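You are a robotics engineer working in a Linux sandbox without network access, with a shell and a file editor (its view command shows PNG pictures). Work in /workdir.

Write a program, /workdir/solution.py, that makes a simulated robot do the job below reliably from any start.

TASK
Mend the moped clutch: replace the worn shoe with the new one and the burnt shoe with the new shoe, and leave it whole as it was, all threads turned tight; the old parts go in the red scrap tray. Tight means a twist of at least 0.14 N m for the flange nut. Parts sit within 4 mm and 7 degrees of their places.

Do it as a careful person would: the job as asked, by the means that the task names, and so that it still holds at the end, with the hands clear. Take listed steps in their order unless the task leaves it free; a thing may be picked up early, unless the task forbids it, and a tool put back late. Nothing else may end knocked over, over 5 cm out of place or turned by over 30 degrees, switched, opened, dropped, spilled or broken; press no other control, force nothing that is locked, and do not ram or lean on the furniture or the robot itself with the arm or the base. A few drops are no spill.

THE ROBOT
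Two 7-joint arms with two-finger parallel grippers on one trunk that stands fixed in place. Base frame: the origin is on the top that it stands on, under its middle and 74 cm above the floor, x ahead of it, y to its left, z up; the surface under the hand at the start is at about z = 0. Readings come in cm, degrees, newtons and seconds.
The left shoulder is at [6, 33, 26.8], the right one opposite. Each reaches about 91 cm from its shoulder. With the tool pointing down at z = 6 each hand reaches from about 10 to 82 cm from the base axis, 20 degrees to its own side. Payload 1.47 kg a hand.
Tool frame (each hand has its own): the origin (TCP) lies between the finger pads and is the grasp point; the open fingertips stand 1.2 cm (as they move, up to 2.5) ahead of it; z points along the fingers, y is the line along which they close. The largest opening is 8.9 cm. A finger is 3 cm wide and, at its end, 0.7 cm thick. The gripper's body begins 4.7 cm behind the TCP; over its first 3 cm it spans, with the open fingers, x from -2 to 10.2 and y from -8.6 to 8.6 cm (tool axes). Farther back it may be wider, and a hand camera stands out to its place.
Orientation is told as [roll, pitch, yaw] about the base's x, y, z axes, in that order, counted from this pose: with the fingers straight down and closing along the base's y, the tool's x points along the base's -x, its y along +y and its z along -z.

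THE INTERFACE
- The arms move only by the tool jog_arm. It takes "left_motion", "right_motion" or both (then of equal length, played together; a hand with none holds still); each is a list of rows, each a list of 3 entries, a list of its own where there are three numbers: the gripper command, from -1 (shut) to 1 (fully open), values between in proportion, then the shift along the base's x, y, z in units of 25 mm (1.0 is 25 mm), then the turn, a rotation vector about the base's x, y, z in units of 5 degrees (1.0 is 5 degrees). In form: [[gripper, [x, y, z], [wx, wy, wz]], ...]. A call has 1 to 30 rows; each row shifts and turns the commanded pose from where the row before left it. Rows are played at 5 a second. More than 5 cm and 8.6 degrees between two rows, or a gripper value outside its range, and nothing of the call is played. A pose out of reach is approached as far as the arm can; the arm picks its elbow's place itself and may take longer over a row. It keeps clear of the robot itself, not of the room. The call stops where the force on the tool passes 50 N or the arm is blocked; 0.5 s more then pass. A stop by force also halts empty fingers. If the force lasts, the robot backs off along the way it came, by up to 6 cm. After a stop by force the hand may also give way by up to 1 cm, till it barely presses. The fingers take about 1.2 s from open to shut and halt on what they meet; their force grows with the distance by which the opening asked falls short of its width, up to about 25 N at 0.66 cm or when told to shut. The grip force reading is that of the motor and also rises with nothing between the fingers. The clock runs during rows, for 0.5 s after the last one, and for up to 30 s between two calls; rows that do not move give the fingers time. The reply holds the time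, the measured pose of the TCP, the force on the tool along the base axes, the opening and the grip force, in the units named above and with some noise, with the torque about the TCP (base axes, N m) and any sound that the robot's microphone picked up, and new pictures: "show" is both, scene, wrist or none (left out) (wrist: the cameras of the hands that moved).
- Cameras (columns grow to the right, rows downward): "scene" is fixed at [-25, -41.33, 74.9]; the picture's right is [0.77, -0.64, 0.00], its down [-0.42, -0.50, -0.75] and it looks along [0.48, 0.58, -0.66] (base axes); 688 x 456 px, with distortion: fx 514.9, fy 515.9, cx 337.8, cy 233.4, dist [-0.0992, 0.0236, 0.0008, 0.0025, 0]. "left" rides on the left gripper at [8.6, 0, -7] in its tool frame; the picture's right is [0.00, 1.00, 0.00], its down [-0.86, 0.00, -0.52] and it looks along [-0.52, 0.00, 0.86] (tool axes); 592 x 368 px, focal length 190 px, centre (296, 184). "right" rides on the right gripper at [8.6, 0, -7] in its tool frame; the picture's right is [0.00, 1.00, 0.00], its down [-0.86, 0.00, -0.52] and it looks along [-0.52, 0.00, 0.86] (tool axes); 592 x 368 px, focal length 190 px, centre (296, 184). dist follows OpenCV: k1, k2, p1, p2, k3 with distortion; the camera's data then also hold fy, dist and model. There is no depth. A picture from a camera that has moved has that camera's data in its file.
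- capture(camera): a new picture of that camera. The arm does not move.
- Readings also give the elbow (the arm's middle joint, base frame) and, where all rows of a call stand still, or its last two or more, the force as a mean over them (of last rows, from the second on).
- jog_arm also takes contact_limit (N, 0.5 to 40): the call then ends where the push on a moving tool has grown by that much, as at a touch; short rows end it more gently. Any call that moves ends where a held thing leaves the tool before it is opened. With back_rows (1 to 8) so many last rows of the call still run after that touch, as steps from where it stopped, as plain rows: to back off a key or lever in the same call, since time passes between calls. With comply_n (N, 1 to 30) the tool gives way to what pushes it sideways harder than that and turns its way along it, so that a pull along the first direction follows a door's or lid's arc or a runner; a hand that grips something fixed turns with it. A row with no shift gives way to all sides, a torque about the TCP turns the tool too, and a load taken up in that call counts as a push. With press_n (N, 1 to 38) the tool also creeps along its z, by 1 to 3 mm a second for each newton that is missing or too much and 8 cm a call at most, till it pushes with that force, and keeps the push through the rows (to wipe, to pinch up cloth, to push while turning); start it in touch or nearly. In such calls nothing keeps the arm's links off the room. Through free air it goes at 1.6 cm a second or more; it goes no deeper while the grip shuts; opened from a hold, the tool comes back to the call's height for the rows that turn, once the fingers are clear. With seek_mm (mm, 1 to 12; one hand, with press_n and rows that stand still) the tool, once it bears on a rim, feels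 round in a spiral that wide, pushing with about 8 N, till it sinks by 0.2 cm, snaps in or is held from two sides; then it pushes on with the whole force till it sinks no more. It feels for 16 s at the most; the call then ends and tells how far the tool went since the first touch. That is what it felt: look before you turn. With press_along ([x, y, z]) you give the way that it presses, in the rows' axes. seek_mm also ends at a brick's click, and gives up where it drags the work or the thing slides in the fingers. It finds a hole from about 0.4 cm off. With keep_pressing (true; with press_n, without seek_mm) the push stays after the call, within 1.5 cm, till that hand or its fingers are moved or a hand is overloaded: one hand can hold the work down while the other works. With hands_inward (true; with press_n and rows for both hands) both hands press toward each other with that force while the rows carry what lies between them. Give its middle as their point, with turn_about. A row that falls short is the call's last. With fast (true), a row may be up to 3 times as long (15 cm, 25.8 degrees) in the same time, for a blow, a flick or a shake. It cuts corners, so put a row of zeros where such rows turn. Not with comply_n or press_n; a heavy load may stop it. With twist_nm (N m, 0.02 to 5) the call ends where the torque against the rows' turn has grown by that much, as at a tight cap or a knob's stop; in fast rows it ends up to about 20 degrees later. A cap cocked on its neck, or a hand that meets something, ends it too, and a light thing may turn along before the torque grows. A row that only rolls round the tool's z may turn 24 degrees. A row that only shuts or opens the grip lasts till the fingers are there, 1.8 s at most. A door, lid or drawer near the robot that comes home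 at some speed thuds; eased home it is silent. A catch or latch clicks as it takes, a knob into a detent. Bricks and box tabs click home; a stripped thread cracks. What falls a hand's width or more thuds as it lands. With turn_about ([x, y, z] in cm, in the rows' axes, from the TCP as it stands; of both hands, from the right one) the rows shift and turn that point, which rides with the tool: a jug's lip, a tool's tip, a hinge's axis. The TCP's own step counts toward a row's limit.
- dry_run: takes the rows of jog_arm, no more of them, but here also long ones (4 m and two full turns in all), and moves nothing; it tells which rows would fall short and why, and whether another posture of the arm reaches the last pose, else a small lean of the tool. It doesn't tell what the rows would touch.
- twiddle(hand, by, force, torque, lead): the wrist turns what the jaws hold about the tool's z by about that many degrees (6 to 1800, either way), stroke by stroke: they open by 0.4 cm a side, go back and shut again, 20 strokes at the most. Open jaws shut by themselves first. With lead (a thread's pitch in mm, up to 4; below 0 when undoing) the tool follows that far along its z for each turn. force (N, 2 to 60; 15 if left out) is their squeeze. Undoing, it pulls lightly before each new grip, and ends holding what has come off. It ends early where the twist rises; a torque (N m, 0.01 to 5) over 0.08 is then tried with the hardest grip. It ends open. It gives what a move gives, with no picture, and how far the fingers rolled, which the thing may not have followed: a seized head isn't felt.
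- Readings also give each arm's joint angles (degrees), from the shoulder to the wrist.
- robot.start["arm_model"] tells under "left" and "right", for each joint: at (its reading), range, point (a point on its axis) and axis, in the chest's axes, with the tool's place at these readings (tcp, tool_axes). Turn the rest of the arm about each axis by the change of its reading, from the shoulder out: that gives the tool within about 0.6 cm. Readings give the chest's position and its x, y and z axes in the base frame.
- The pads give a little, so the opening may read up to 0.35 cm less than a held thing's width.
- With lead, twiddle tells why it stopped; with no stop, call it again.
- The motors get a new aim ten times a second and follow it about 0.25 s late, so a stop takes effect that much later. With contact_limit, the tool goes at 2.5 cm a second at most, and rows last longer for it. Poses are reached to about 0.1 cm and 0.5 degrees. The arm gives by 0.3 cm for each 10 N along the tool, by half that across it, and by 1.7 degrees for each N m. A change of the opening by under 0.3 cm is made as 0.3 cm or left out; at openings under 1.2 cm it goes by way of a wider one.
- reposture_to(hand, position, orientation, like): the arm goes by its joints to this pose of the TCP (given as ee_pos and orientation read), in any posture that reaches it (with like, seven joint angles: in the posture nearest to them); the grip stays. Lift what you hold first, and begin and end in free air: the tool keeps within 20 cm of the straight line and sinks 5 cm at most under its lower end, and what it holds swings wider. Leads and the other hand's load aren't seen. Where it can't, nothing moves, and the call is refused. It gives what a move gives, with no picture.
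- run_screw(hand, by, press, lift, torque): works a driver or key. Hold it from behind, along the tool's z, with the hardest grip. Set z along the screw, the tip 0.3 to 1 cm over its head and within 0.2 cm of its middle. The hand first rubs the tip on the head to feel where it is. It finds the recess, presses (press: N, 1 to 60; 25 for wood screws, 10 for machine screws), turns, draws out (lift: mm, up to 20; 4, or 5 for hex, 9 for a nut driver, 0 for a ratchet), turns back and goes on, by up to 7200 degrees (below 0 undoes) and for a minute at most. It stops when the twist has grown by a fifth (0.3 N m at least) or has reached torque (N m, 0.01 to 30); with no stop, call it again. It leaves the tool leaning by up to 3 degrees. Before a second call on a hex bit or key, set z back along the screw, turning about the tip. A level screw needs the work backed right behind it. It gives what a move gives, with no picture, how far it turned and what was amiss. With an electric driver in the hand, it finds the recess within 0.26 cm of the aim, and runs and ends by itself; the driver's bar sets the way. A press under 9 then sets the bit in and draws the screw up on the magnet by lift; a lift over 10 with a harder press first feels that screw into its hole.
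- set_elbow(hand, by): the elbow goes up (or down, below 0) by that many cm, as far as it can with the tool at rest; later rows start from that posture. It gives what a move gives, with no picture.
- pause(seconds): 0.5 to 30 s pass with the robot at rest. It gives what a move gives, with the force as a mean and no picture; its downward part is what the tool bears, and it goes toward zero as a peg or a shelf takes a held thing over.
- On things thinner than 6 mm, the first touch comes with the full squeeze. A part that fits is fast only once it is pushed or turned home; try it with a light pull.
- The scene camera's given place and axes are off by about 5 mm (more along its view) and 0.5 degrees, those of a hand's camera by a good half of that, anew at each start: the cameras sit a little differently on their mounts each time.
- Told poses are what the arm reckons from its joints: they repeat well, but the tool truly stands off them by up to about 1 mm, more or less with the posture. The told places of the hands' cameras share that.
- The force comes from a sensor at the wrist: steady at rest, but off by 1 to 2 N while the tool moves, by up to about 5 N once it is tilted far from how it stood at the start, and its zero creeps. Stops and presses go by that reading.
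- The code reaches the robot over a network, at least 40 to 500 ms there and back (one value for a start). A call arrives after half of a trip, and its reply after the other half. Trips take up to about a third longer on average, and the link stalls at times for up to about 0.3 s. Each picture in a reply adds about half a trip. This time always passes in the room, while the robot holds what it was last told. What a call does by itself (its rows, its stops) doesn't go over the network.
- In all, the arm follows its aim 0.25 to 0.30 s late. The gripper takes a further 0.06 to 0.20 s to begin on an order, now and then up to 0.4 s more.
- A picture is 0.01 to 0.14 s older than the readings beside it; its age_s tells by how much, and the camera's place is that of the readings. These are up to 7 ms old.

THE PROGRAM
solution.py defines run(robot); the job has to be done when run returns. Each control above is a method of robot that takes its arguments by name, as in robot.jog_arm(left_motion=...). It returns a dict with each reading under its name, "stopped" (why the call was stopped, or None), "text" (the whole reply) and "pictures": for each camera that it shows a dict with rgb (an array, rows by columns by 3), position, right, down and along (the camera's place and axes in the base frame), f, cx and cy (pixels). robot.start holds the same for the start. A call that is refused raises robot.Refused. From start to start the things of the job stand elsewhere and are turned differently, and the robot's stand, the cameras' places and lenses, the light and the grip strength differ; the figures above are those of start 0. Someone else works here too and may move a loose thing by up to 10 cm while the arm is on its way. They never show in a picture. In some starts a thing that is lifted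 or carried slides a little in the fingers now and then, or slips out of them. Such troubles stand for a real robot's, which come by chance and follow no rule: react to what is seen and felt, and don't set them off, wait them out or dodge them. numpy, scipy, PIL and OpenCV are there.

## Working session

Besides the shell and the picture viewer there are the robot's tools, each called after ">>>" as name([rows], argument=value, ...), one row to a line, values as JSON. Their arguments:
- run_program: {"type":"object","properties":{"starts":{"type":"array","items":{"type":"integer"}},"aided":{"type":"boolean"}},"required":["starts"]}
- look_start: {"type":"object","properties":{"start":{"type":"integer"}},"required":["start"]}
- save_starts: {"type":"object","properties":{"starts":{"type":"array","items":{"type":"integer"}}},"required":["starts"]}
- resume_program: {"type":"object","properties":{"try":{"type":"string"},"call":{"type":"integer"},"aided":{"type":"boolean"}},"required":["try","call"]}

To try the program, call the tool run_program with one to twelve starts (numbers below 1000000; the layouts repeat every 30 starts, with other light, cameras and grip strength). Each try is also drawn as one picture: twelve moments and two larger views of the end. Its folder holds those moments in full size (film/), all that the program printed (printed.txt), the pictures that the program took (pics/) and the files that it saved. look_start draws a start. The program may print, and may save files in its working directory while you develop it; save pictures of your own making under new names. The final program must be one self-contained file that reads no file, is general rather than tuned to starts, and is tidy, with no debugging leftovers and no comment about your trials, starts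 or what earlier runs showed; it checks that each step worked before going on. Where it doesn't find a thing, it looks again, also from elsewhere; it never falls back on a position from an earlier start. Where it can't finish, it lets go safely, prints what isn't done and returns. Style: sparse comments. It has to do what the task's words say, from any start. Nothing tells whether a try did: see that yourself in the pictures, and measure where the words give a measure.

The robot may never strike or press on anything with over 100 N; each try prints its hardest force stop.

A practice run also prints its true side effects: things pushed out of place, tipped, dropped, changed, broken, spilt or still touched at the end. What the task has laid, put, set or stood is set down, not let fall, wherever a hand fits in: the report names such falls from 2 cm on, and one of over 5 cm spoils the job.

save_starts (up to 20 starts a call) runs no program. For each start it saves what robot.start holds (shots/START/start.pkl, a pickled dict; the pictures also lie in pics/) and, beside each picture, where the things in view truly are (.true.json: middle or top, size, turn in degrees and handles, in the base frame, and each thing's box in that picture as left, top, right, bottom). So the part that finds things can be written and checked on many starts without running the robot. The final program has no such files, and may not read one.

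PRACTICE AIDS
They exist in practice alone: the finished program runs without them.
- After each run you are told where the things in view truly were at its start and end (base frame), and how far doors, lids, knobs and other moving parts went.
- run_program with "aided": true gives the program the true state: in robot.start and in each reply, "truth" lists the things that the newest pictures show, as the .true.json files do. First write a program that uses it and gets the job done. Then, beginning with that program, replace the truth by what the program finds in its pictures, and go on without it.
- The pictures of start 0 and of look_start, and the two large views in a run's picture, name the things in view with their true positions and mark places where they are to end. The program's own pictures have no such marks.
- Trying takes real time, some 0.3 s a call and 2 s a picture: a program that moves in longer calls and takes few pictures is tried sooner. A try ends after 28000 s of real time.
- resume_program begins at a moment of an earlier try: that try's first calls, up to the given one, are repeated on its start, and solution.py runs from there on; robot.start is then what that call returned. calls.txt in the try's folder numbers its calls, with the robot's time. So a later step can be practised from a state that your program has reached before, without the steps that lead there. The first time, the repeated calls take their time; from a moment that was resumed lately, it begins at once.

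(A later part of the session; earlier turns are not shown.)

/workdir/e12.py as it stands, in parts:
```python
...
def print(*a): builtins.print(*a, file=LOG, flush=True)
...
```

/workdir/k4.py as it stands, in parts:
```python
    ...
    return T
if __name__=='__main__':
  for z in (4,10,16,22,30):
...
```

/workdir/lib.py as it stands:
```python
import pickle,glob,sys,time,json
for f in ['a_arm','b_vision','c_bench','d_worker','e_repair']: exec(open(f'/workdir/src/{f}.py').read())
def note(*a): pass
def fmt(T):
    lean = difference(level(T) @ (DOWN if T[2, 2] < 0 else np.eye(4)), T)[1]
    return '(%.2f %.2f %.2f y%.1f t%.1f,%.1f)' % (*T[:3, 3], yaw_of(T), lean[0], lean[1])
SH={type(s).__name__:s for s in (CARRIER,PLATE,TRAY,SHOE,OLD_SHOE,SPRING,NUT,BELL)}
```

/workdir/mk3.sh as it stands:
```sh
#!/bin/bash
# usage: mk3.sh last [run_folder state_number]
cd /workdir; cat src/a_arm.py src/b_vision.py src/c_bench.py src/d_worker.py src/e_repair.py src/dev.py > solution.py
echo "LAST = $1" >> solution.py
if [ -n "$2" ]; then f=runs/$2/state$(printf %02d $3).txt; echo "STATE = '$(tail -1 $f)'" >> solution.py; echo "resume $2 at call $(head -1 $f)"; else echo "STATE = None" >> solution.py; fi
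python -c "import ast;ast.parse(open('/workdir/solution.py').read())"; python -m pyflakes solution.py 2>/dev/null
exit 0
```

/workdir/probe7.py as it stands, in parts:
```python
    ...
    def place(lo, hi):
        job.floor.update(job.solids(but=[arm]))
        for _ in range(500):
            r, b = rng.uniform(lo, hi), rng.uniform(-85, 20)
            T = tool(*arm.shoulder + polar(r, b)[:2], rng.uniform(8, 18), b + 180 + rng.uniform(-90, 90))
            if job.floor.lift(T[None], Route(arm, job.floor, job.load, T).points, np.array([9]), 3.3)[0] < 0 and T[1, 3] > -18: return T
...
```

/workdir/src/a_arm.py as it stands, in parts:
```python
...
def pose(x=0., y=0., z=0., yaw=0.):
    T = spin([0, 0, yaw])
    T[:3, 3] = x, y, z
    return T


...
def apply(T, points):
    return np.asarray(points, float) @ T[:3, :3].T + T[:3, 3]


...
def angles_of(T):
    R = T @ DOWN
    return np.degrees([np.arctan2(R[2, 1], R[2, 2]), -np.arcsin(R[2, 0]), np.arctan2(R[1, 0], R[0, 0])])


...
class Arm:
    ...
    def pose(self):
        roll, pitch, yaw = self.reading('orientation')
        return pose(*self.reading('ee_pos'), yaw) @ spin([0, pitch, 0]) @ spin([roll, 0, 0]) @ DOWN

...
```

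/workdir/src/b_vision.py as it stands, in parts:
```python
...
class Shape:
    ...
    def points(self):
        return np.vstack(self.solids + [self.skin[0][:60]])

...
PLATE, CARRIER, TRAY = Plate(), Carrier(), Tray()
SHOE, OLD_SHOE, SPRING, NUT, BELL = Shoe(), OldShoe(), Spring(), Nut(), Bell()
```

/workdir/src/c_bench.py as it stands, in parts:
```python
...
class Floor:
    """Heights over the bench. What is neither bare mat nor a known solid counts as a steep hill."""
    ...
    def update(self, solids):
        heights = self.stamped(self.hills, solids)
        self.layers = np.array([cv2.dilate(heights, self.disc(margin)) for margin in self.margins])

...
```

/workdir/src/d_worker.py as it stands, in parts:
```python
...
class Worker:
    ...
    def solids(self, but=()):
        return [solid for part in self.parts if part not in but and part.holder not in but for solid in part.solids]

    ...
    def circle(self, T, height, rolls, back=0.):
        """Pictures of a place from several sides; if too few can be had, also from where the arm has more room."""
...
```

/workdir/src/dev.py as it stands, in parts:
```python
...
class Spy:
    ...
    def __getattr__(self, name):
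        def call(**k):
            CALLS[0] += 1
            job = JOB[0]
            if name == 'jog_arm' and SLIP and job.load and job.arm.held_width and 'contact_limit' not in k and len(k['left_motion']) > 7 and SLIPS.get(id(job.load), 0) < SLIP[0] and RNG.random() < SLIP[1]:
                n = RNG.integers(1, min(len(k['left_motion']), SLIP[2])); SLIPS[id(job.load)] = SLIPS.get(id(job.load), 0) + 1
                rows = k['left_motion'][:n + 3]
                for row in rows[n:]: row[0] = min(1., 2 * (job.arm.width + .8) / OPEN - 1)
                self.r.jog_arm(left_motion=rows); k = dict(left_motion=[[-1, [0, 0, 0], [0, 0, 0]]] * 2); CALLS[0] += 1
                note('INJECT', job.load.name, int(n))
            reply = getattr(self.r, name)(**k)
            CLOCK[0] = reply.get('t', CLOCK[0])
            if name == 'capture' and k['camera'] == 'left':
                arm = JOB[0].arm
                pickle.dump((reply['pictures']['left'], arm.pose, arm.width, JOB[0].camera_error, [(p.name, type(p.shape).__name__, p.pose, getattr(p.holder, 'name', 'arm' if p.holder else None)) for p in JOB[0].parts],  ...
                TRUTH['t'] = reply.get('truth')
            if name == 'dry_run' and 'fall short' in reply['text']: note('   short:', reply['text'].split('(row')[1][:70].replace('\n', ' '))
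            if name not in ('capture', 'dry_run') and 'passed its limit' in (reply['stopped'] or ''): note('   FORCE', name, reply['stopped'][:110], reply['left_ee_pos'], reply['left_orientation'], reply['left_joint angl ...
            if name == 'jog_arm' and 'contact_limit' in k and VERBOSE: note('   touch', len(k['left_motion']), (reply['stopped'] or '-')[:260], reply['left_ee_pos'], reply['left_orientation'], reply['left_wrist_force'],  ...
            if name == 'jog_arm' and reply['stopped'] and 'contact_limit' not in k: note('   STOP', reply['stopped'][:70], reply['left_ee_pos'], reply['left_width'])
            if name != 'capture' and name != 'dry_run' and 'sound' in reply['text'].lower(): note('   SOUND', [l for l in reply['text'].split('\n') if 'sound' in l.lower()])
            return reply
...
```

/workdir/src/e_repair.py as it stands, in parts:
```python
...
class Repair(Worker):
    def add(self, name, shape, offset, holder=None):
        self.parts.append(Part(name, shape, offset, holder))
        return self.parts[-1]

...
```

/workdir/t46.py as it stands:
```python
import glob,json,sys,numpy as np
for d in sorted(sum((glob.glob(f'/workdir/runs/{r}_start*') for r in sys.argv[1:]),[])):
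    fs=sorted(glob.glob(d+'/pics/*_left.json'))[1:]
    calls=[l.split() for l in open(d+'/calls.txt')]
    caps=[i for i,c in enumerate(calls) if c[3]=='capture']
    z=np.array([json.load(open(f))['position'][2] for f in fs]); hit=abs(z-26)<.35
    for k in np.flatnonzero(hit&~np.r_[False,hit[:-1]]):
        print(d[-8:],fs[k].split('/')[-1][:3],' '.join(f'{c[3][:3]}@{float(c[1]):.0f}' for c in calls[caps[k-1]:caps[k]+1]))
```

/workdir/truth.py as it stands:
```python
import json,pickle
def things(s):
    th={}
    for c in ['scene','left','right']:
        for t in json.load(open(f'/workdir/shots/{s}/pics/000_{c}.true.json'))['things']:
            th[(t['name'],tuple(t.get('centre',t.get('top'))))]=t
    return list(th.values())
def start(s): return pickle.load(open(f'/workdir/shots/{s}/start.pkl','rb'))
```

View /workdir/runs/078_start537/film.png

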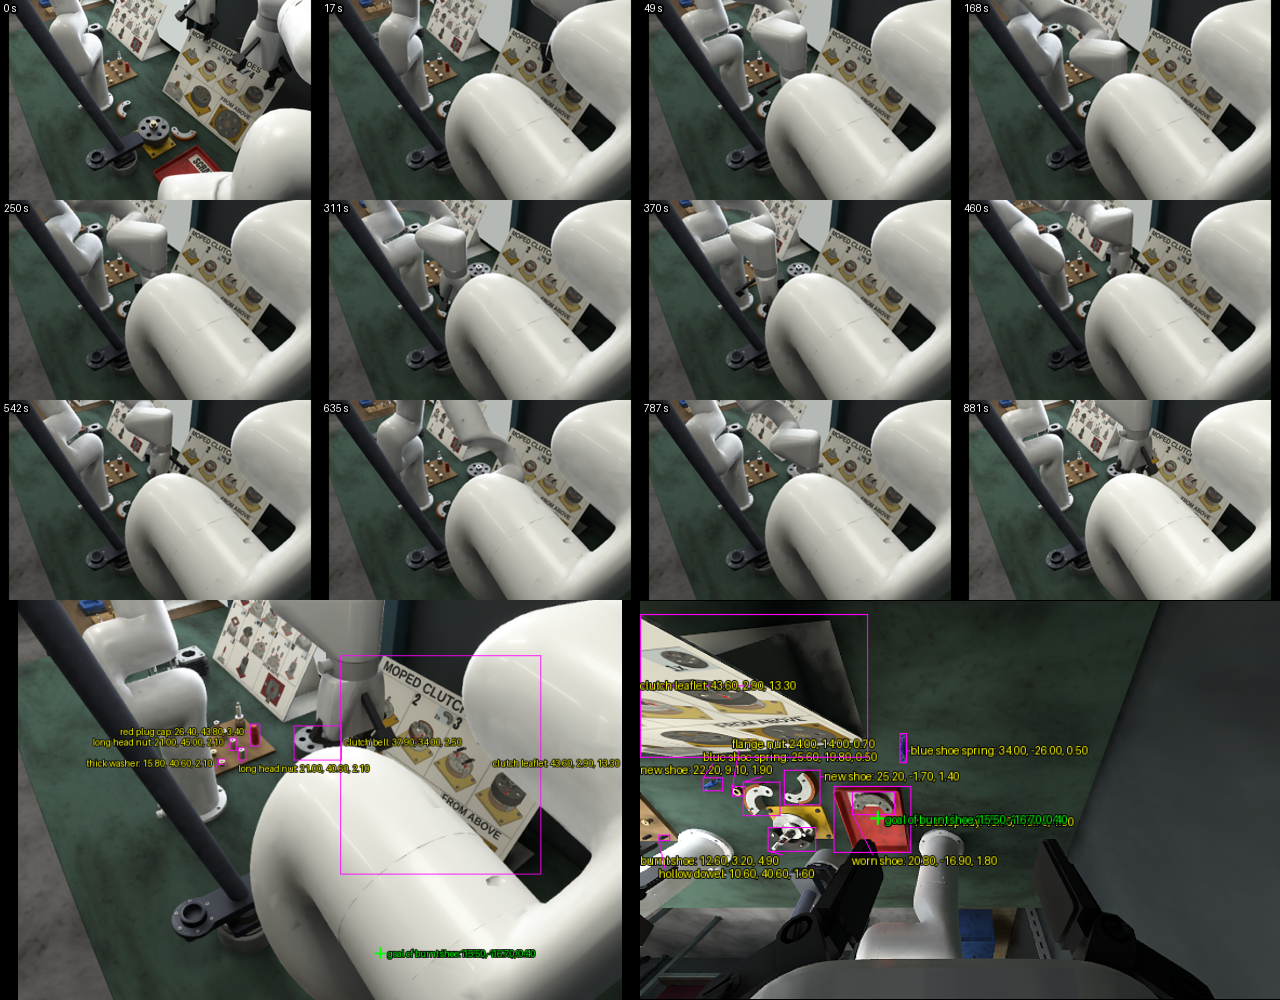

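```bash
cd /workdir && python t46.py 078; awk '{printf "%s:%s ", $1, substr($4,1,3)}' runs/078_start537/calls.txt | cut -c900-; echo; ls runs/078_start537/pics | grep png | tr '\n' ' '
```

```text
start530 320 cap@612 dry@614 jog@620 jog@622 jog@626 jog@627 jog@629 dry@630 jog@637 jog@642 jog@644 jog@646 jog@648 jog@650 jog@652 dry@652 jog@653 cap@654
start534 346 cap@732 jog@734 dry@734 jog@740 cap@740
start537 096 cap@269 jog@271 jog@271 jog@272 jog@276 jog@278 jog@280 dry@280 jog@282 jog@283 jog@285 dry@285 jog@288 cap@289
start537 138 cap@320 dry@331 jog@335 jog@337 jog@341 jog@342 jog@343 jog@345 jog@347 dry@348 jog@351 cap@351
start537 196 cap@382 dry@391 jog@395 jog@397 jog@401 jog@402 jog@404 dry@405 jog@406 rep@408 dry@409 jog@410 jog@411 jog@413 jog@414 jog@415 set@416 jog@417 set@418 jog@419 jog@420 jog@422 jog@425 jog@426 jog@428 jog@431 dry@431 jog@432 cap@432
start537 259 cap@466 dry@476 jog@477 rep@478 rep@480 dry@480 jog@481 jog@483 jog@487 jog@488 jog@490 dry@491 jog@492 jog@493 jog@494 set@496 jog@497 jog@499 jog@500 set@501 jog@503 jog@505 jog@507 jog@509 jog@512 dry@512 jog@513 rep@514 rep@516 dry@516 jog@518 cap@518
start537 343 cap@623 jog@625 jog@629 jog@631 jog@633 dry@633 jog@635 jog@636 jog@638 dry@639 dry@639 jog@645 cap@645
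start537 397 cap@717 jog@718 dry@719 jog@724 cap@724
start537 448 cap@788 jog@790 jog@794 jog@796 dry@797 jog@801 jog@802 jog@804 dry@804 jog@808 cap@808
start539 248 cap@578 jog@581 jog@586 jog@588 dry@589 jog@591 jog@592 jog@595 dry@596 jog@602 cap@602
start539 401 cap@874 dry@877 jog@884 jog@886 jog@888 jog@891 jog@894 jog@896 jog@898 dry@899 jog@906 jog@909 cap@909
 127:jog 128:cap 129:dry 130:jog 131:cap 132:dry 133:jog 134:cap 135:dry 136:jog 137:cap 138:dry 139:jog 140:cap 141:dry 142:jog 143:cap 144:dry 145:jog 146:cap 147:dry 148:jog 149:jog 150:jog 151:jog 152:jog 153:dry 154:jog 155:rep 156:dry 157:jog 158:jog 159:jog 160:jog 161:jog 162:set 163:jog 164:set 165:jog 166:jog 167:jog 168:jog 169:jog 170:jog 171:jog 172:dry 173:jog 174:cap 175:dry 176:jog 177:cap 178:dry 179:jog 180:cap 181:dry 182:jog 183:cap 184:dry 185:jog 186:rep 187:rep 188:dry 189:jog 190:cap 191:dry 192:jog 193:cap 194:dry 195:jog 196:cap 197:dry 198:jog 199:cap 200:dry 201:jog 202:cap 203:dry 204:jog 205:rep 206:rep 207:dry 208:jog 209:jog 210:jog 211:jog 212:jog 213:dry 214:jog 215:jog 216:jog 217:set 218:jog 219:jog 220:jog 221:set 222:jog 223:jog 224:jog 225:jog 226:jog 227:dry 228:jog 229:rep 230:rep 231:dry 232:jog 233:cap 234:dry 235:jog 236:cap 237:dry 238:jog 239:cap 240:dry 241:jog 242:cap 243:dry 244:jog 245:cap 246:dry 247:jog 248:cap 249:dry 250:jog 251:cap 252:dry 253:jog 254:cap 255:dry 256:jog 257:cap 258:dry 259:jog 260:cap 261:jog 262:jog 263:jog 264:jog 265:jog 266:dry 267:jog 268:jog 269:jog 270:jog 271:jog 272:dry 273:jog 274:cap 275:dry 276:jog 277:cap 278:jog 279:jog 280:jog 281:jog 282:jog 283:jog 284:dry 285:jog 286:cap 287:jog 288:jog 289:jog 290:jog 291:jog 292:jog 293:jog 294:jog 295:jog 296:jog 297:jog 298:jog 299:dry 300:jog 301:cap 302:jog 303:jog 304:jog 305:jog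 306:dry 307:jog 308:jog 309:jog 310:dry 311:dry 312:jog 313:cap 314:dry 315:jog 316:cap 317:dry 318:jog 319:cap 320:dry 321:jog 322:cap 323:dry 324:jog 325:cap 326:dry 327:jog 328:cap 329:dry 330:jog 331:cap 332:dry 333:jog 334:cap 335:dry 336:jog 337:cap 338:dry 339:jog 340:cap 341:dry 342:jog 343:jog 344:jog 345:jog 346:jog 347:jog 348:dry 349:jog 350:cap 351:jog 352:jog 353:jog 354:jog 355:cap 356:dry 357:jog 358:cap 359:dry 360:jog 361:cap 362:jog 363:dry 364:jog 365:cap 366:dry 367:jog 368:cap 369:dry 370:jog 371:cap 372:dry 373:dry 374:dry 375:dry 376:dry 377:dry 378:dry 379:jog 380:cap 381:dry 382:jog 383:cap 384:dry 385:jog 386:cap 387:dry 388:jog 389:cap 390:dry 391:jog 392:cap 393:jog 394:jog 395:jog 396:dry 397:jog 398:jog 399:jog 400:jog 401:jog 402:dry 403:jog 404:cap 405:jog 406:jog 407:jog 408:dry 409:jog 410:jog 411:jog 412:dry 413:jog 414:cap 415:dry 416:jog 417:cap 418:dry 419:jog 420:cap 421:dry 422:jog 423:cap 424:dry 425:jog 426:cap 427:dry 428:jog 429:cap 430:dry 431:jog 432:cap 433:dry 434:jog 435:cap 436:dry 437:jog 438:cap 439:dry 440:jog 441:cap 442:dry 443:jog 444:jog 445:jog 446:jog 447:jog 448:jog 449:jog 450:jog 451:jog 452:jog 453:jog 

000_left.png 000_right.png 000_scene.png 008_left.png 012_left.png 016_left.png 019_left.png 022_left.png 027_left.png 030_left.png 034_left.png 037_left.png 041_left.png 067_left.png 082_left.png 096_left.png 099_left.png 103_left.png 106_left.png 109_left.png 113_left.png 116_left.png 119_left.png 122_left.png 125_left.png 138_left.png 141_left.png 144_left.png 147_left.png 151_left.png 154_left.png 157_left.png 160_left.png 163_left.png 166_left.png 196_left.png 200_left.png 203_left.png 206_left.png 213_left.png 216_left.png 220_left.png 223_left.png 226_left.png 259_left.png 262_left.png 265_left.png 268_left.png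 271_left.png 274_left.png 278_left.png 281_left.png 284_left.png 287_left.png 302_left.png 305_left.png 315_left.png 330_left.png 343_left.png 346_left.png 349_left.png 352_left.png 355_left.png 358_left.png 361_left.png 365_left.png 368_left.png 371_left.png 381_left.png 387_left.png 390_left.png 393_left.png 397_left.png 400_left.png 403_left.png 412_left.png 415_left.png 419_left.png 422_left.png 425_left.png 438_left.png 448_left.png 451_left.png 454_left.png 457_left.png 460_left.png 464_left.png 467_left.png 470_left.png 473_left.png 476_left.png 
```

```bash
cd /workdir && tail -30 runs/078_start537/calls.txt | tr '\n' ';'; echo; python - <<'E'
import cv2, numpy as np, json
names=[381,387,393,397,403,412,419,425,438,448,451,457,460,467,470,476]
ims=[]
for n in names:
    im=cv2.imread('runs/078_start537/pics/%03d_left.png'%n); im=cv2.resize(im,(444,276),interpolation=cv2.INTER_AREA)
    cv2.putText(im,str(n),(5,20),0,.7,(0,255,255),2); ims.append(im)
cv2.imwrite('v/m537.png',np.vstack([np.hstack(ims[k:k+4]) for k in range(0,16,4)]))
E
```

```text
424 826.0 s dry_run;425 827.6 s jog_arm;426 827.7 s capture;427 827.9 s dry_run;428 829.9 s jog_arm;429 830.0 s capture;430 830.2 s dry_run;431 832.2 s jog_arm;432 832.3 s capture;433 832.5 s dry_run;434 834.5 s jog_arm;435 834.6 s capture;436 834.8 s dry_run;437 836.8 s jog_arm;438 836.9 s capture;439 837.1 s dry_run;440 839.1 s jog_arm;441 839.2 s capture;442 850.3 s dry_run;443 855.5 s jog_arm;444 857.1 s jog_arm;445 861.1 s jog_arm;446 862.5 s jog_arm;447 864.4 s jog_arm;448 867.2 s jog_arm;449 874.4 s jog_arm;450 876.0 s jog_arm;451 877.4 s jog_arm;452 879.0 s jog_arm;453 881.2 s jog_arm;
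```

View /workdir/v/m537.png

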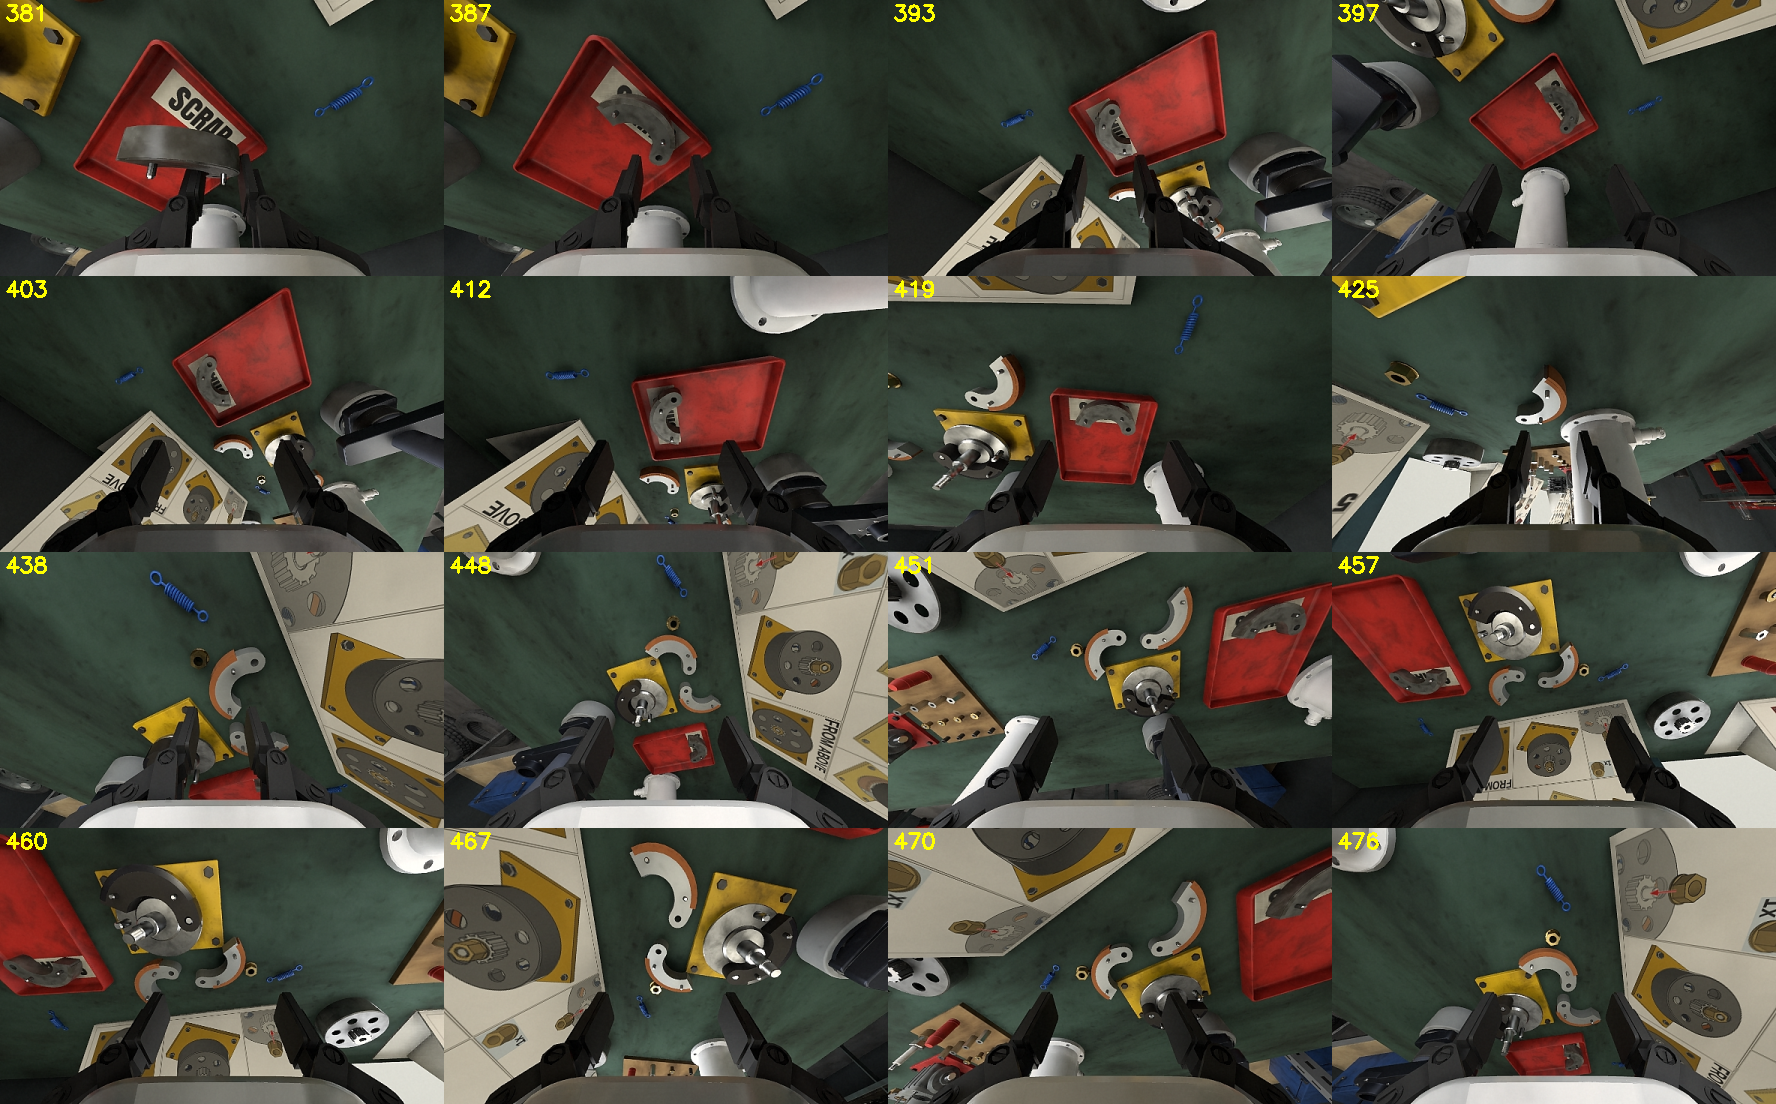

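```bash
cd /workdir && ./mk3.sh 99; sed -n 1,60p devlib.py | head -80; sed -n 1,30p elib.py
```

```text
import numpy as np, cv2, pickle, time
from scipy.spatial.transform import Rotation as Rot

R0 = np.diag([-1.0, 1.0, -1.0])
def rot(yaw=0, pitch=0, roll=0):
    return Rot.from_euler('xyz', [roll, pitch, yaw], degrees=True).as_matrix() @ R0
def rv(v): return Rot.from_rotvec(np.radians(v)).as_matrix()

class Dev:
    def __init__(s, robot):
        s.r = robot; s.last = robot.start; s.g = {'left': 1.0, 'right': 1.0}; s.n = 0
        for h in s.g: s.g[h] = s.gcmd(s.last[h+'_width'])
    @staticmethod
    def gcmd(w): return float(np.clip(w / 8.9 * 2 - 1, -1, 1))
    def pos(s, h): return np.array(s.last[h + '_ee_pos'], float)
    def R(s, h):
        r, p, y = s.last[h + '_orientation']; return rot(y, p, r)
    def rep(s, h, tag=''):
        d = s.last
        print(tag, 't', d['t'], 'p', d[h+'_ee_pos'], 'o', d[h+'_orientation'], 'F', d[h+'_wrist_force'], 'M', d[h+'_moment'], 'w', d[h+'_width'], 'gf', d[h+'_gripper_force'], 'stop', d['stopped'])
    def jog(s, h, rows, **kw):
        s.last = s.r.jog_arm(**{h + '_motion': rows}, **kw); return s.last
    def move(s, h, p=None, R=None, w=None, step=4.0, astep=8.0, hold=0, tag='', **kw):
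        p0, Ra = s.pos(h), s.R(h)
        p = p0 if p is None else np.array(p, float); R = Ra if R is None else R
        if w is not None: s.g[h] = s.gcmd(w)
        d = p - p0; a = np.degrees(Rot.from_matrix(R @ Ra.T).as_rotvec())
        n = int(max(1, np.ceil(np.linalg.norm(d) / step), np.ceil(np.linalg.norm(a) / astep)))
        rows = [[s.g[h], list(d / n / 2.5), list(a / n / 5)]] * n + [[s.g[h], [0,0,0], [0,0,0]]] * hold
        for i in range(0, len(rows), 30):
            s.jog(h, rows[i:i+30], **kw)
            if s.last['stopped']: break
        s.rep(h, 'move ' + tag)
        return s.last
    def rel(s, h, d, **kw): return s.move(h, s.pos(h) + np.array(d, float), **kw)
    def grip(s, h, w, n=2):
        s.g[h] = s.gcmd(w); s.jog(h, [[s.g[h], [0,0,0], [0,0,0]]] * n); s.rep(h, 'grip %.2f' % w)
    def cap(s, cam, name=None):
        d = s.r.capture(camera=cam); pic = d['pictures'][cam]
        name = name or 'c%02d' % s.n; s.n += 1
        pickle.dump((pic, {k: v for k, v in d.items() if k != 'pictures'}), open(name + '.pkl', 'wb'))
        return pic
    def truth(s, names=('shoe', 'bell', 'nut', 'spring')):
        for t in s.last.get('truth', []):
            if any(n in t['name'] for n in names) and 'long' not in t['name']: print('   T', {k: v for k, v in t.items() if k != 'box'})

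class Kin:
    def __init__(s, start, h):
        m = start['arm_model'][h]; o = np.array(start['chest position'])
        s.at = np.array(m['at']); s.pt = np.array(m['point']) + o; s.ax = np.array(m['axis'])
        s.ax /= np.linalg.norm(s.ax, axis=1)[:, None]
        s.tcp = np.array(m['tcp']) + o; s.R = np.array(m['tool_axes']).T; s.range = np.array(m['range'])
        s.sg = s.ax[0, 2]
    def fk(s, q):
        R, t = np.eye(3), np.zeros(3); pts = []; axs = []
        for i in range(7):
            pts.append(R @ s.pt[i] + t); axs.append(R @ s.ax[i])
            Q = rv(s.ax[i] * (q[i] - s.at[i])); t = t + R @ (s.pt[i] - Q @ s.pt[i]); R = R @ Q
        return R @ s.tcp + t, R @ s.R, np.array(pts), np.array(axs)
    def ik(s, p, R, j7=None):
exec(open('/workdir/lib.py').read())
from truth import start
def load_e(f):
    d=pickle.load(open(f,'rb')); s=int(f.split('start')[1].split('/')[0])
    class R: pass
    R.start=start(27); job=Repair(R)
    for name,sh,P in d['parts']: job.add(name,SH[sh],P)
    job.plate,job.tray=job.parts[:2]
    if not any(p.shape is CARRIER for p in job.parts): job.add('carrier',CARRIER,EYE,job.plate)
    job.floor=Floor.__new__(Floor); job.floor.hills=h=d['hills'].astype(np.float32); h[[0,-1]]=np.maximum(h[[0,-1]],1.5); h[:,[0,-1]]=np.maximum(h[:,[0,-1]],1.5); job.floor.update(job.solids())
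    views=[]
    for rgb,cam,foc,cen,fing in d['views']:
        v=View.__new__(View); v.rgb=rgb.astype(np.float32); v.light=255*(v.rgb/255)**1.6; v.camera,v.focal,v.centre,v.fingers=cam,foc,cen,fing
        v.size=np.array(rgb.shape[1::-1]); v.colours=v.classify(); views.append(v)
    return job,job.parts[d['k']],views,d
```

>>> run_program(starts=[537], aided=true)

```text
start 537: the program ran to its end; ended at 1054 s after 472 calls; force stops 0; side effects: none; picture: runs/079_start537/film.png
truly, at the start (base frame, cm): new shoe middle [25.2, -1.8, 1.4], turned 154.0 degrees; new shoe middle [12.3, 21.4, 1.4], turned 68.0 degrees; blue shoe spring middle [14.3, 0.3, 5.9], turned 175.0 degrees; clutch bell middle [14.5, 3.0, 6.1], turned -90.0 degrees; flange nut middle [14.5, 3.0, 9.3], turned -90.0 degrees; worn shoe middle [16.4, 2.8, 4.9], turned -90.0 degrees; burnt shoe middle [12.6, 3.2, 4.9], turned 90.0 degrees; clutch leaflet middle [43.6, 2.9, 13.3], turned -86.0 degrees; red scrap tray middle [15.5, -16.5, 1.3], turned -90.0 degrees; red plug cap middle [26.4, 43.8, 3.4], turned -90.0 degrees; long head nut middle [21.0, 40.6, 2.1], turned -90.0 degrees
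truly, at the end (base frame, cm): new shoe middle [12.6, 3.1, 4.9], turned 90.0 degrees; new shoe middle [16.5, 2.8, 4.9], turned -90.0 degrees; blue shoe spring middle [14.7, 5.7, 5.9], turned 176.0 degrees; blue shoe spring middle [14.3, 0.2, 5.9], turned 176.0 degrees; clutch bell middle [14.5, 3.0, 6.1], turned -90.0 degrees; flange nut middle [14.5, 3.0, 9.3], turned -97.0 degrees; worn shoe middle [20.2, -15.8, 1.8], turned 135.0 degrees; burnt shoe middle [13.7, -15.8, 1.8], turned 135.0 degrees; red scrap tray top [15.5, -16.5, 0.4], turned -90.0 degrees; red scrap tray middle [15.5, -16.5, 1.3], turned -90.0 degrees; clutch leaflet middle [43.6, 2.9, 13.3], turned -86.0 degrees; thick washer middle [15.8, 40.6, 2.1], turned -90.0 degrees; hollow dowel middle [10.6, 40.6, 1.6], turned -90.0 degrees; long head nut middle [21.0, 40.6, 2.1], turned -90.0 degrees
END
```

```bash
cd /workdir && cat lib.py | head -30; grep "=====\|approach\|set down" runs/079_start537/log.txt | cut -c1-170 | head -70; ls runs/079_start537 | grep state | tr '\n' ' '
```

```text
import pickle,glob,sys,time,json
for f in ['a_arm','b_vision','c_bench','d_worker','e_repair']: exec(open(f'/workdir/src/{f}.py').read())
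def note(*a): pass
def fmt(T):
    lean = difference(level(T) @ (DOWN if T[2, 2] < 0 else np.eye(4)), T)[1]
    return '(%.2f %.2f %.2f y%.1f t%.1f,%.1f)' % (*T[:3, 3], yaw_of(T), lean[0], lean[1])
SH={type(s).__name__:s for s in (CARRIER,PLATE,TRAY,SHOE,OLD_SHOE,SPRING,NUT,BELL)}
[0 0] ===== 0 finding the parts real 0
[19 21] ===== 1 measuring the clutch real 26
[35 46] ===== 2 taking the nut off real 50
[41 55] approach nut 25.36 1 1.68 (14.52 2.92 11.40 y-0.0 t0.0,0.0)
[55 236] set down nut 0.02 (24.00 13.91 0.02 y-120.0 t0.1,0.0) (24.00 13.90 2.82 y-120.0 t0.1,0.0)
[57 239] ===== 3 taking the bell off real 279
[59 242] approach bell 23.3 12 3.1 (14.54 2.89 9.57 y150.0 t0.0,0.0)
[68 265] set down bell -0.05 (37.94 33.96 -0.05 y-0.2 t0.1,0.2) (37.94 33.98 5.98 y150.0 t0.2,0.4)
[70 268] ===== 4 taking the spring off real 311
[72 273] approach spring 24.4 2 1.04 (12.86 5.80 8.03 y175.0 t0.0,0.0)
[81 292] set down spring -0.09 (26.03 19.95 -0.08 y-65.3 t-0.1,-0.0) (25.22 21.67 2.57 y114.8 t-0.2,0.0)
[83 294] ===== 5 taking the spring off real 345
[85 299] approach spring 24.43 2 1.04 (12.40 0.38 7.99 y175.0 t0.0,0.0)
[94 318] set down spring -0.07 (26.04 8.01 -0.08 y25.4 t0.1,-0.0) (27.75 8.84 2.63 y25.3 t0.5,0.2)
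[96 321] ===== 6 telling the old shoes apart real 372
[99 325] ===== 7 scrapping the worn shoe real 375
[120 350] approach worn shoe 23.39 3 3.0 (19.50 -1.01 6.26 y40.0 t0.0,0.0)
[132 371] set down worn shoe 0.1 (21.78 -14.72 0.50 y134.9 t0.2,0.2) (19.08 -16.96 3.20 y-46.8 t-2.0,-1.6)
[141 384] ===== 8 fitting a new shoe for the worn shoe real 434
[143 387] approach new shoe 47.79 31 3.0 (10.32 21.27 3.17 y63.4 t23.2,-11.7)
[152 409] set down new shoe 0.07 (27.96 -28.01 0.06 y-141.8 t-0.1,0.0) (30.65 -30.64 3.20 y-146.5 t-14.6,21.8)
[166 416] approach new shoe 26.71 106 3.0 (29.99 -31.10 2.75 y-146.8 t0.0,0.0)
[174 430] set down new shoe -0.02 (28.06 -28.03 -0.02 y-143.5 t0.0,0.0) (29.93 -31.24 2.77 y-148.6 t0.1,-0.2)
[178 438] approach new shoe 6.3 108 3.0 (29.99 -31.18 2.75 y31.5 t0.0,0.0)
[209 485] ===== 9 scrapping the burnt shoe real 539
[228 509] approach burnt shoe 26.26 3 3.0 (10.20 7.28 6.22 y-152.1 t0.0,0.0)
[249 542] set down burnt shoe 0.07 (15.28 -14.75 0.47 y134.9 t-0.1,0.1) (12.10 -16.31 3.13 y-60.4 t-2.3,-1.0)
[262 557] ===== 10 fitting a new shoe for the burnt shoe real 621
[264 561] approach new shoe 28.0 73 3.0 (24.30 -3.34 2.75 y148.9 t0.0,0.0)
[272 577] set down new shoe 0.02 (33.99 -23.98 0.02 y-176.5 t0.0,0.0) (33.89 -27.66 2.76 y178.3 t0.1,0.1)
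[276 586] approach new shoe 7.22 102 3.0 (33.13 -27.58 2.75 y-13.4 t0.0,0.0)
[322 671] ===== 11 hooking a spring on real 740
[324 674] approach spring 4.31 2 1.04 (25.23 21.68 2.72 y114.9 t0.0,0.0)
[332 686] approach spring 5.66 2 1.04 (25.22 21.62 2.75 y115.4 t0.0,0.0)
[370 740] approach spring 70.98 2 1.04 (25.75 26.56 2.72 y-68.3 t0.0,0.0)
[378 757] set down spring 0.04 (26.01 -0.01 0.04 y-98.3 t-0.2,0.0) (25.74 -1.91 2.70 y-98.4 t-0.2,0.0)
[386 769] approach spring 4.31 2 1.04 (26.28 1.87 2.72 y81.8 t0.0,0.0)
[407 797] ===== 12 hooking a spring on real 864
[409 800] approach spring 5.42 2 1.04 (27.76 8.81 2.72 y25.1 t0.0,0.0)
[426 826] ===== 13 putting the bell on real 898
[428 831] approach bell 3.29 12 3.1 (37.92 33.93 6.06 y149.9 t0.0,0.0)
[446 862] ===== 14 tightening the nut real 935
[448 868] approach nut 4.4 6 1.68 (24.00 13.91 2.80 y-120.0 t0.0,0.0)
state00.txt state01.txt state02.txt state03.txt state04.txt state05.txt state06.txt state07.txt state08.txt state09.txt state10.txt state11.txt state12.txt state13.txt state14.txt 
```

```bash
cd /workdir && cat > q1.py <<'E'
exec(open('/workdir/lib.py').read())
import base64, zlib
from truth import start
SHAPES = dict(CARRIER=CARRIER, PLATE=PLATE, TRAY=TRAY, SHOE=SHOE, OLD_SHOE=OLD_SHOE, SPRING=SPRING, NUT=NUT, BELL=BELL)
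def load_state(f):
    d = pickle.loads(zlib.decompress(base64.b64decode(open(f).read().split('\n')[1])))
    class R: pass
    R.start = start(27); job = Repair(R)
    for name, shape, offset, seat, grip, _ in d['parts']:
        p = job.add(name, SHAPES[shape], offset); p.seat = seat; p.grip = None if grip is None else p.shape.grips[grip]
    for p, row in zip(job.parts, d['parts']): p.holder = job.arm if row[5] == 'arm' else None if row[5] is None else job.parts[row[5]]
    for n, (kind, v) in d['rest'].items(): setattr(job, n, job.parts[v] if kind == 'part' else [job.parts[i] for i in v] if kind == 'parts' else v)
    job.floor = Floor.__new__(Floor); job.floor.hills = d['hills'].astype(np.float32); job.floor.update(job.solids())
    return job
def set_arm(job, T):
    job.arm.reply = dict(job.arm.reply); job.arm.reply['left_ee_pos'] = T[:3, 3].tolist(); job.arm.reply['left_orientation'] = angles_of(T).tolist(); job.arm.aim = T
def draw(job, name):
    h = job.floor.layers[0]; im = cv2.applyColorMap((np.clip(h, 0, 10) * 25).astype(np.uint8), cv2.COLORMAP_VIRIDIS)
    im = cv2.resize(im[::-1, ::-1], None, fx=4, fy=4, interpolation=cv2.INTER_NEAREST)
    def px(x, y): return int((270 - (y + 60) / .5) * 4), int((220 - (x + 25) / .5) * 4)
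    for x in range(0, 70, 10): cv2.putText(im, str(x), px(x, 74), 0, .5, (0, 0, 255), 1)
    for y in range(-50, 70, 10): cv2.putText(im, str(y), px(-22, y), 0, .5, (0, 0, 255), 1)
    for r in (23, 66): cv2.circle(im, px(6, 33), r * 8, (0, 0, 255))
    cv2.circle(im, px(6, -33), 22 * 8, (0, 0, 255))
    cv2.imwrite(name, im)
if __name__ == '__main__':
    job = load_state('runs/079_start537/state07.txt')
    job.springs[1].place(pose(34, -26, 0, 175))
    shoe = job.new[0]; shoe.grip = job.old[0].grip
    print([(p.name, fmt(p.pose)) for p in job.parts])
    # middle (22.2, 9.1), turned -27, leaning on the plate
    T = pose(22.2, 9.1, .45, -27 + 90 - 95) ; 
    for yaw in range(0, 360, 5):
        pass
    other = job.new[1]; mid = (SHOE.points.min(0) + SHOE.points.max(0)) / 2
    print('other', fmt(other.pose), apply(other.pose, mid))
    draw(job, 'v/floor537.png')
E
python q1.py
```

```text
[('clutch', '(14.52 2.94 -0.02 y-0.0 t0.0,0.0)'), ('scrap tray', '(15.51 -16.52 0.00 y0.0 t0.0,0.0)'), ('new shoe', '(14.02 20.40 0.00 y68.4 t0.0,0.0)'), ('new shoe', '(26.21 -0.17 0.00 y153.9 t0.0,0.0)'), ('worn shoe', '(21.73 -14.70 0.47 y134.8 t0.2,-0.5)'), ('burnt shoe', '(14.52 2.94 3.48 y90.0 t0.0,0.0)'), ('spring', '(26.03 19.95 0.00 y-65.1 t0.0,0.0)'), ('spring', '(34.00 -26.00 0.00 y175.0 t0.0,0.0)'), ('bell', '(37.94 33.96 0.00 y-0.1 t0.0,0.0)'), ('nut', '(24.00 13.91 0.00 y-120.0 t0.0,0.0)'), ('carrier', '(14.52 2.94 -0.02 y-0.0 t0.0,0.0)')]
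other (26.21 -0.17 0.00 y153.9 t0.0,0.0) [25.18405801 -1.92693218  1.4       ]
```

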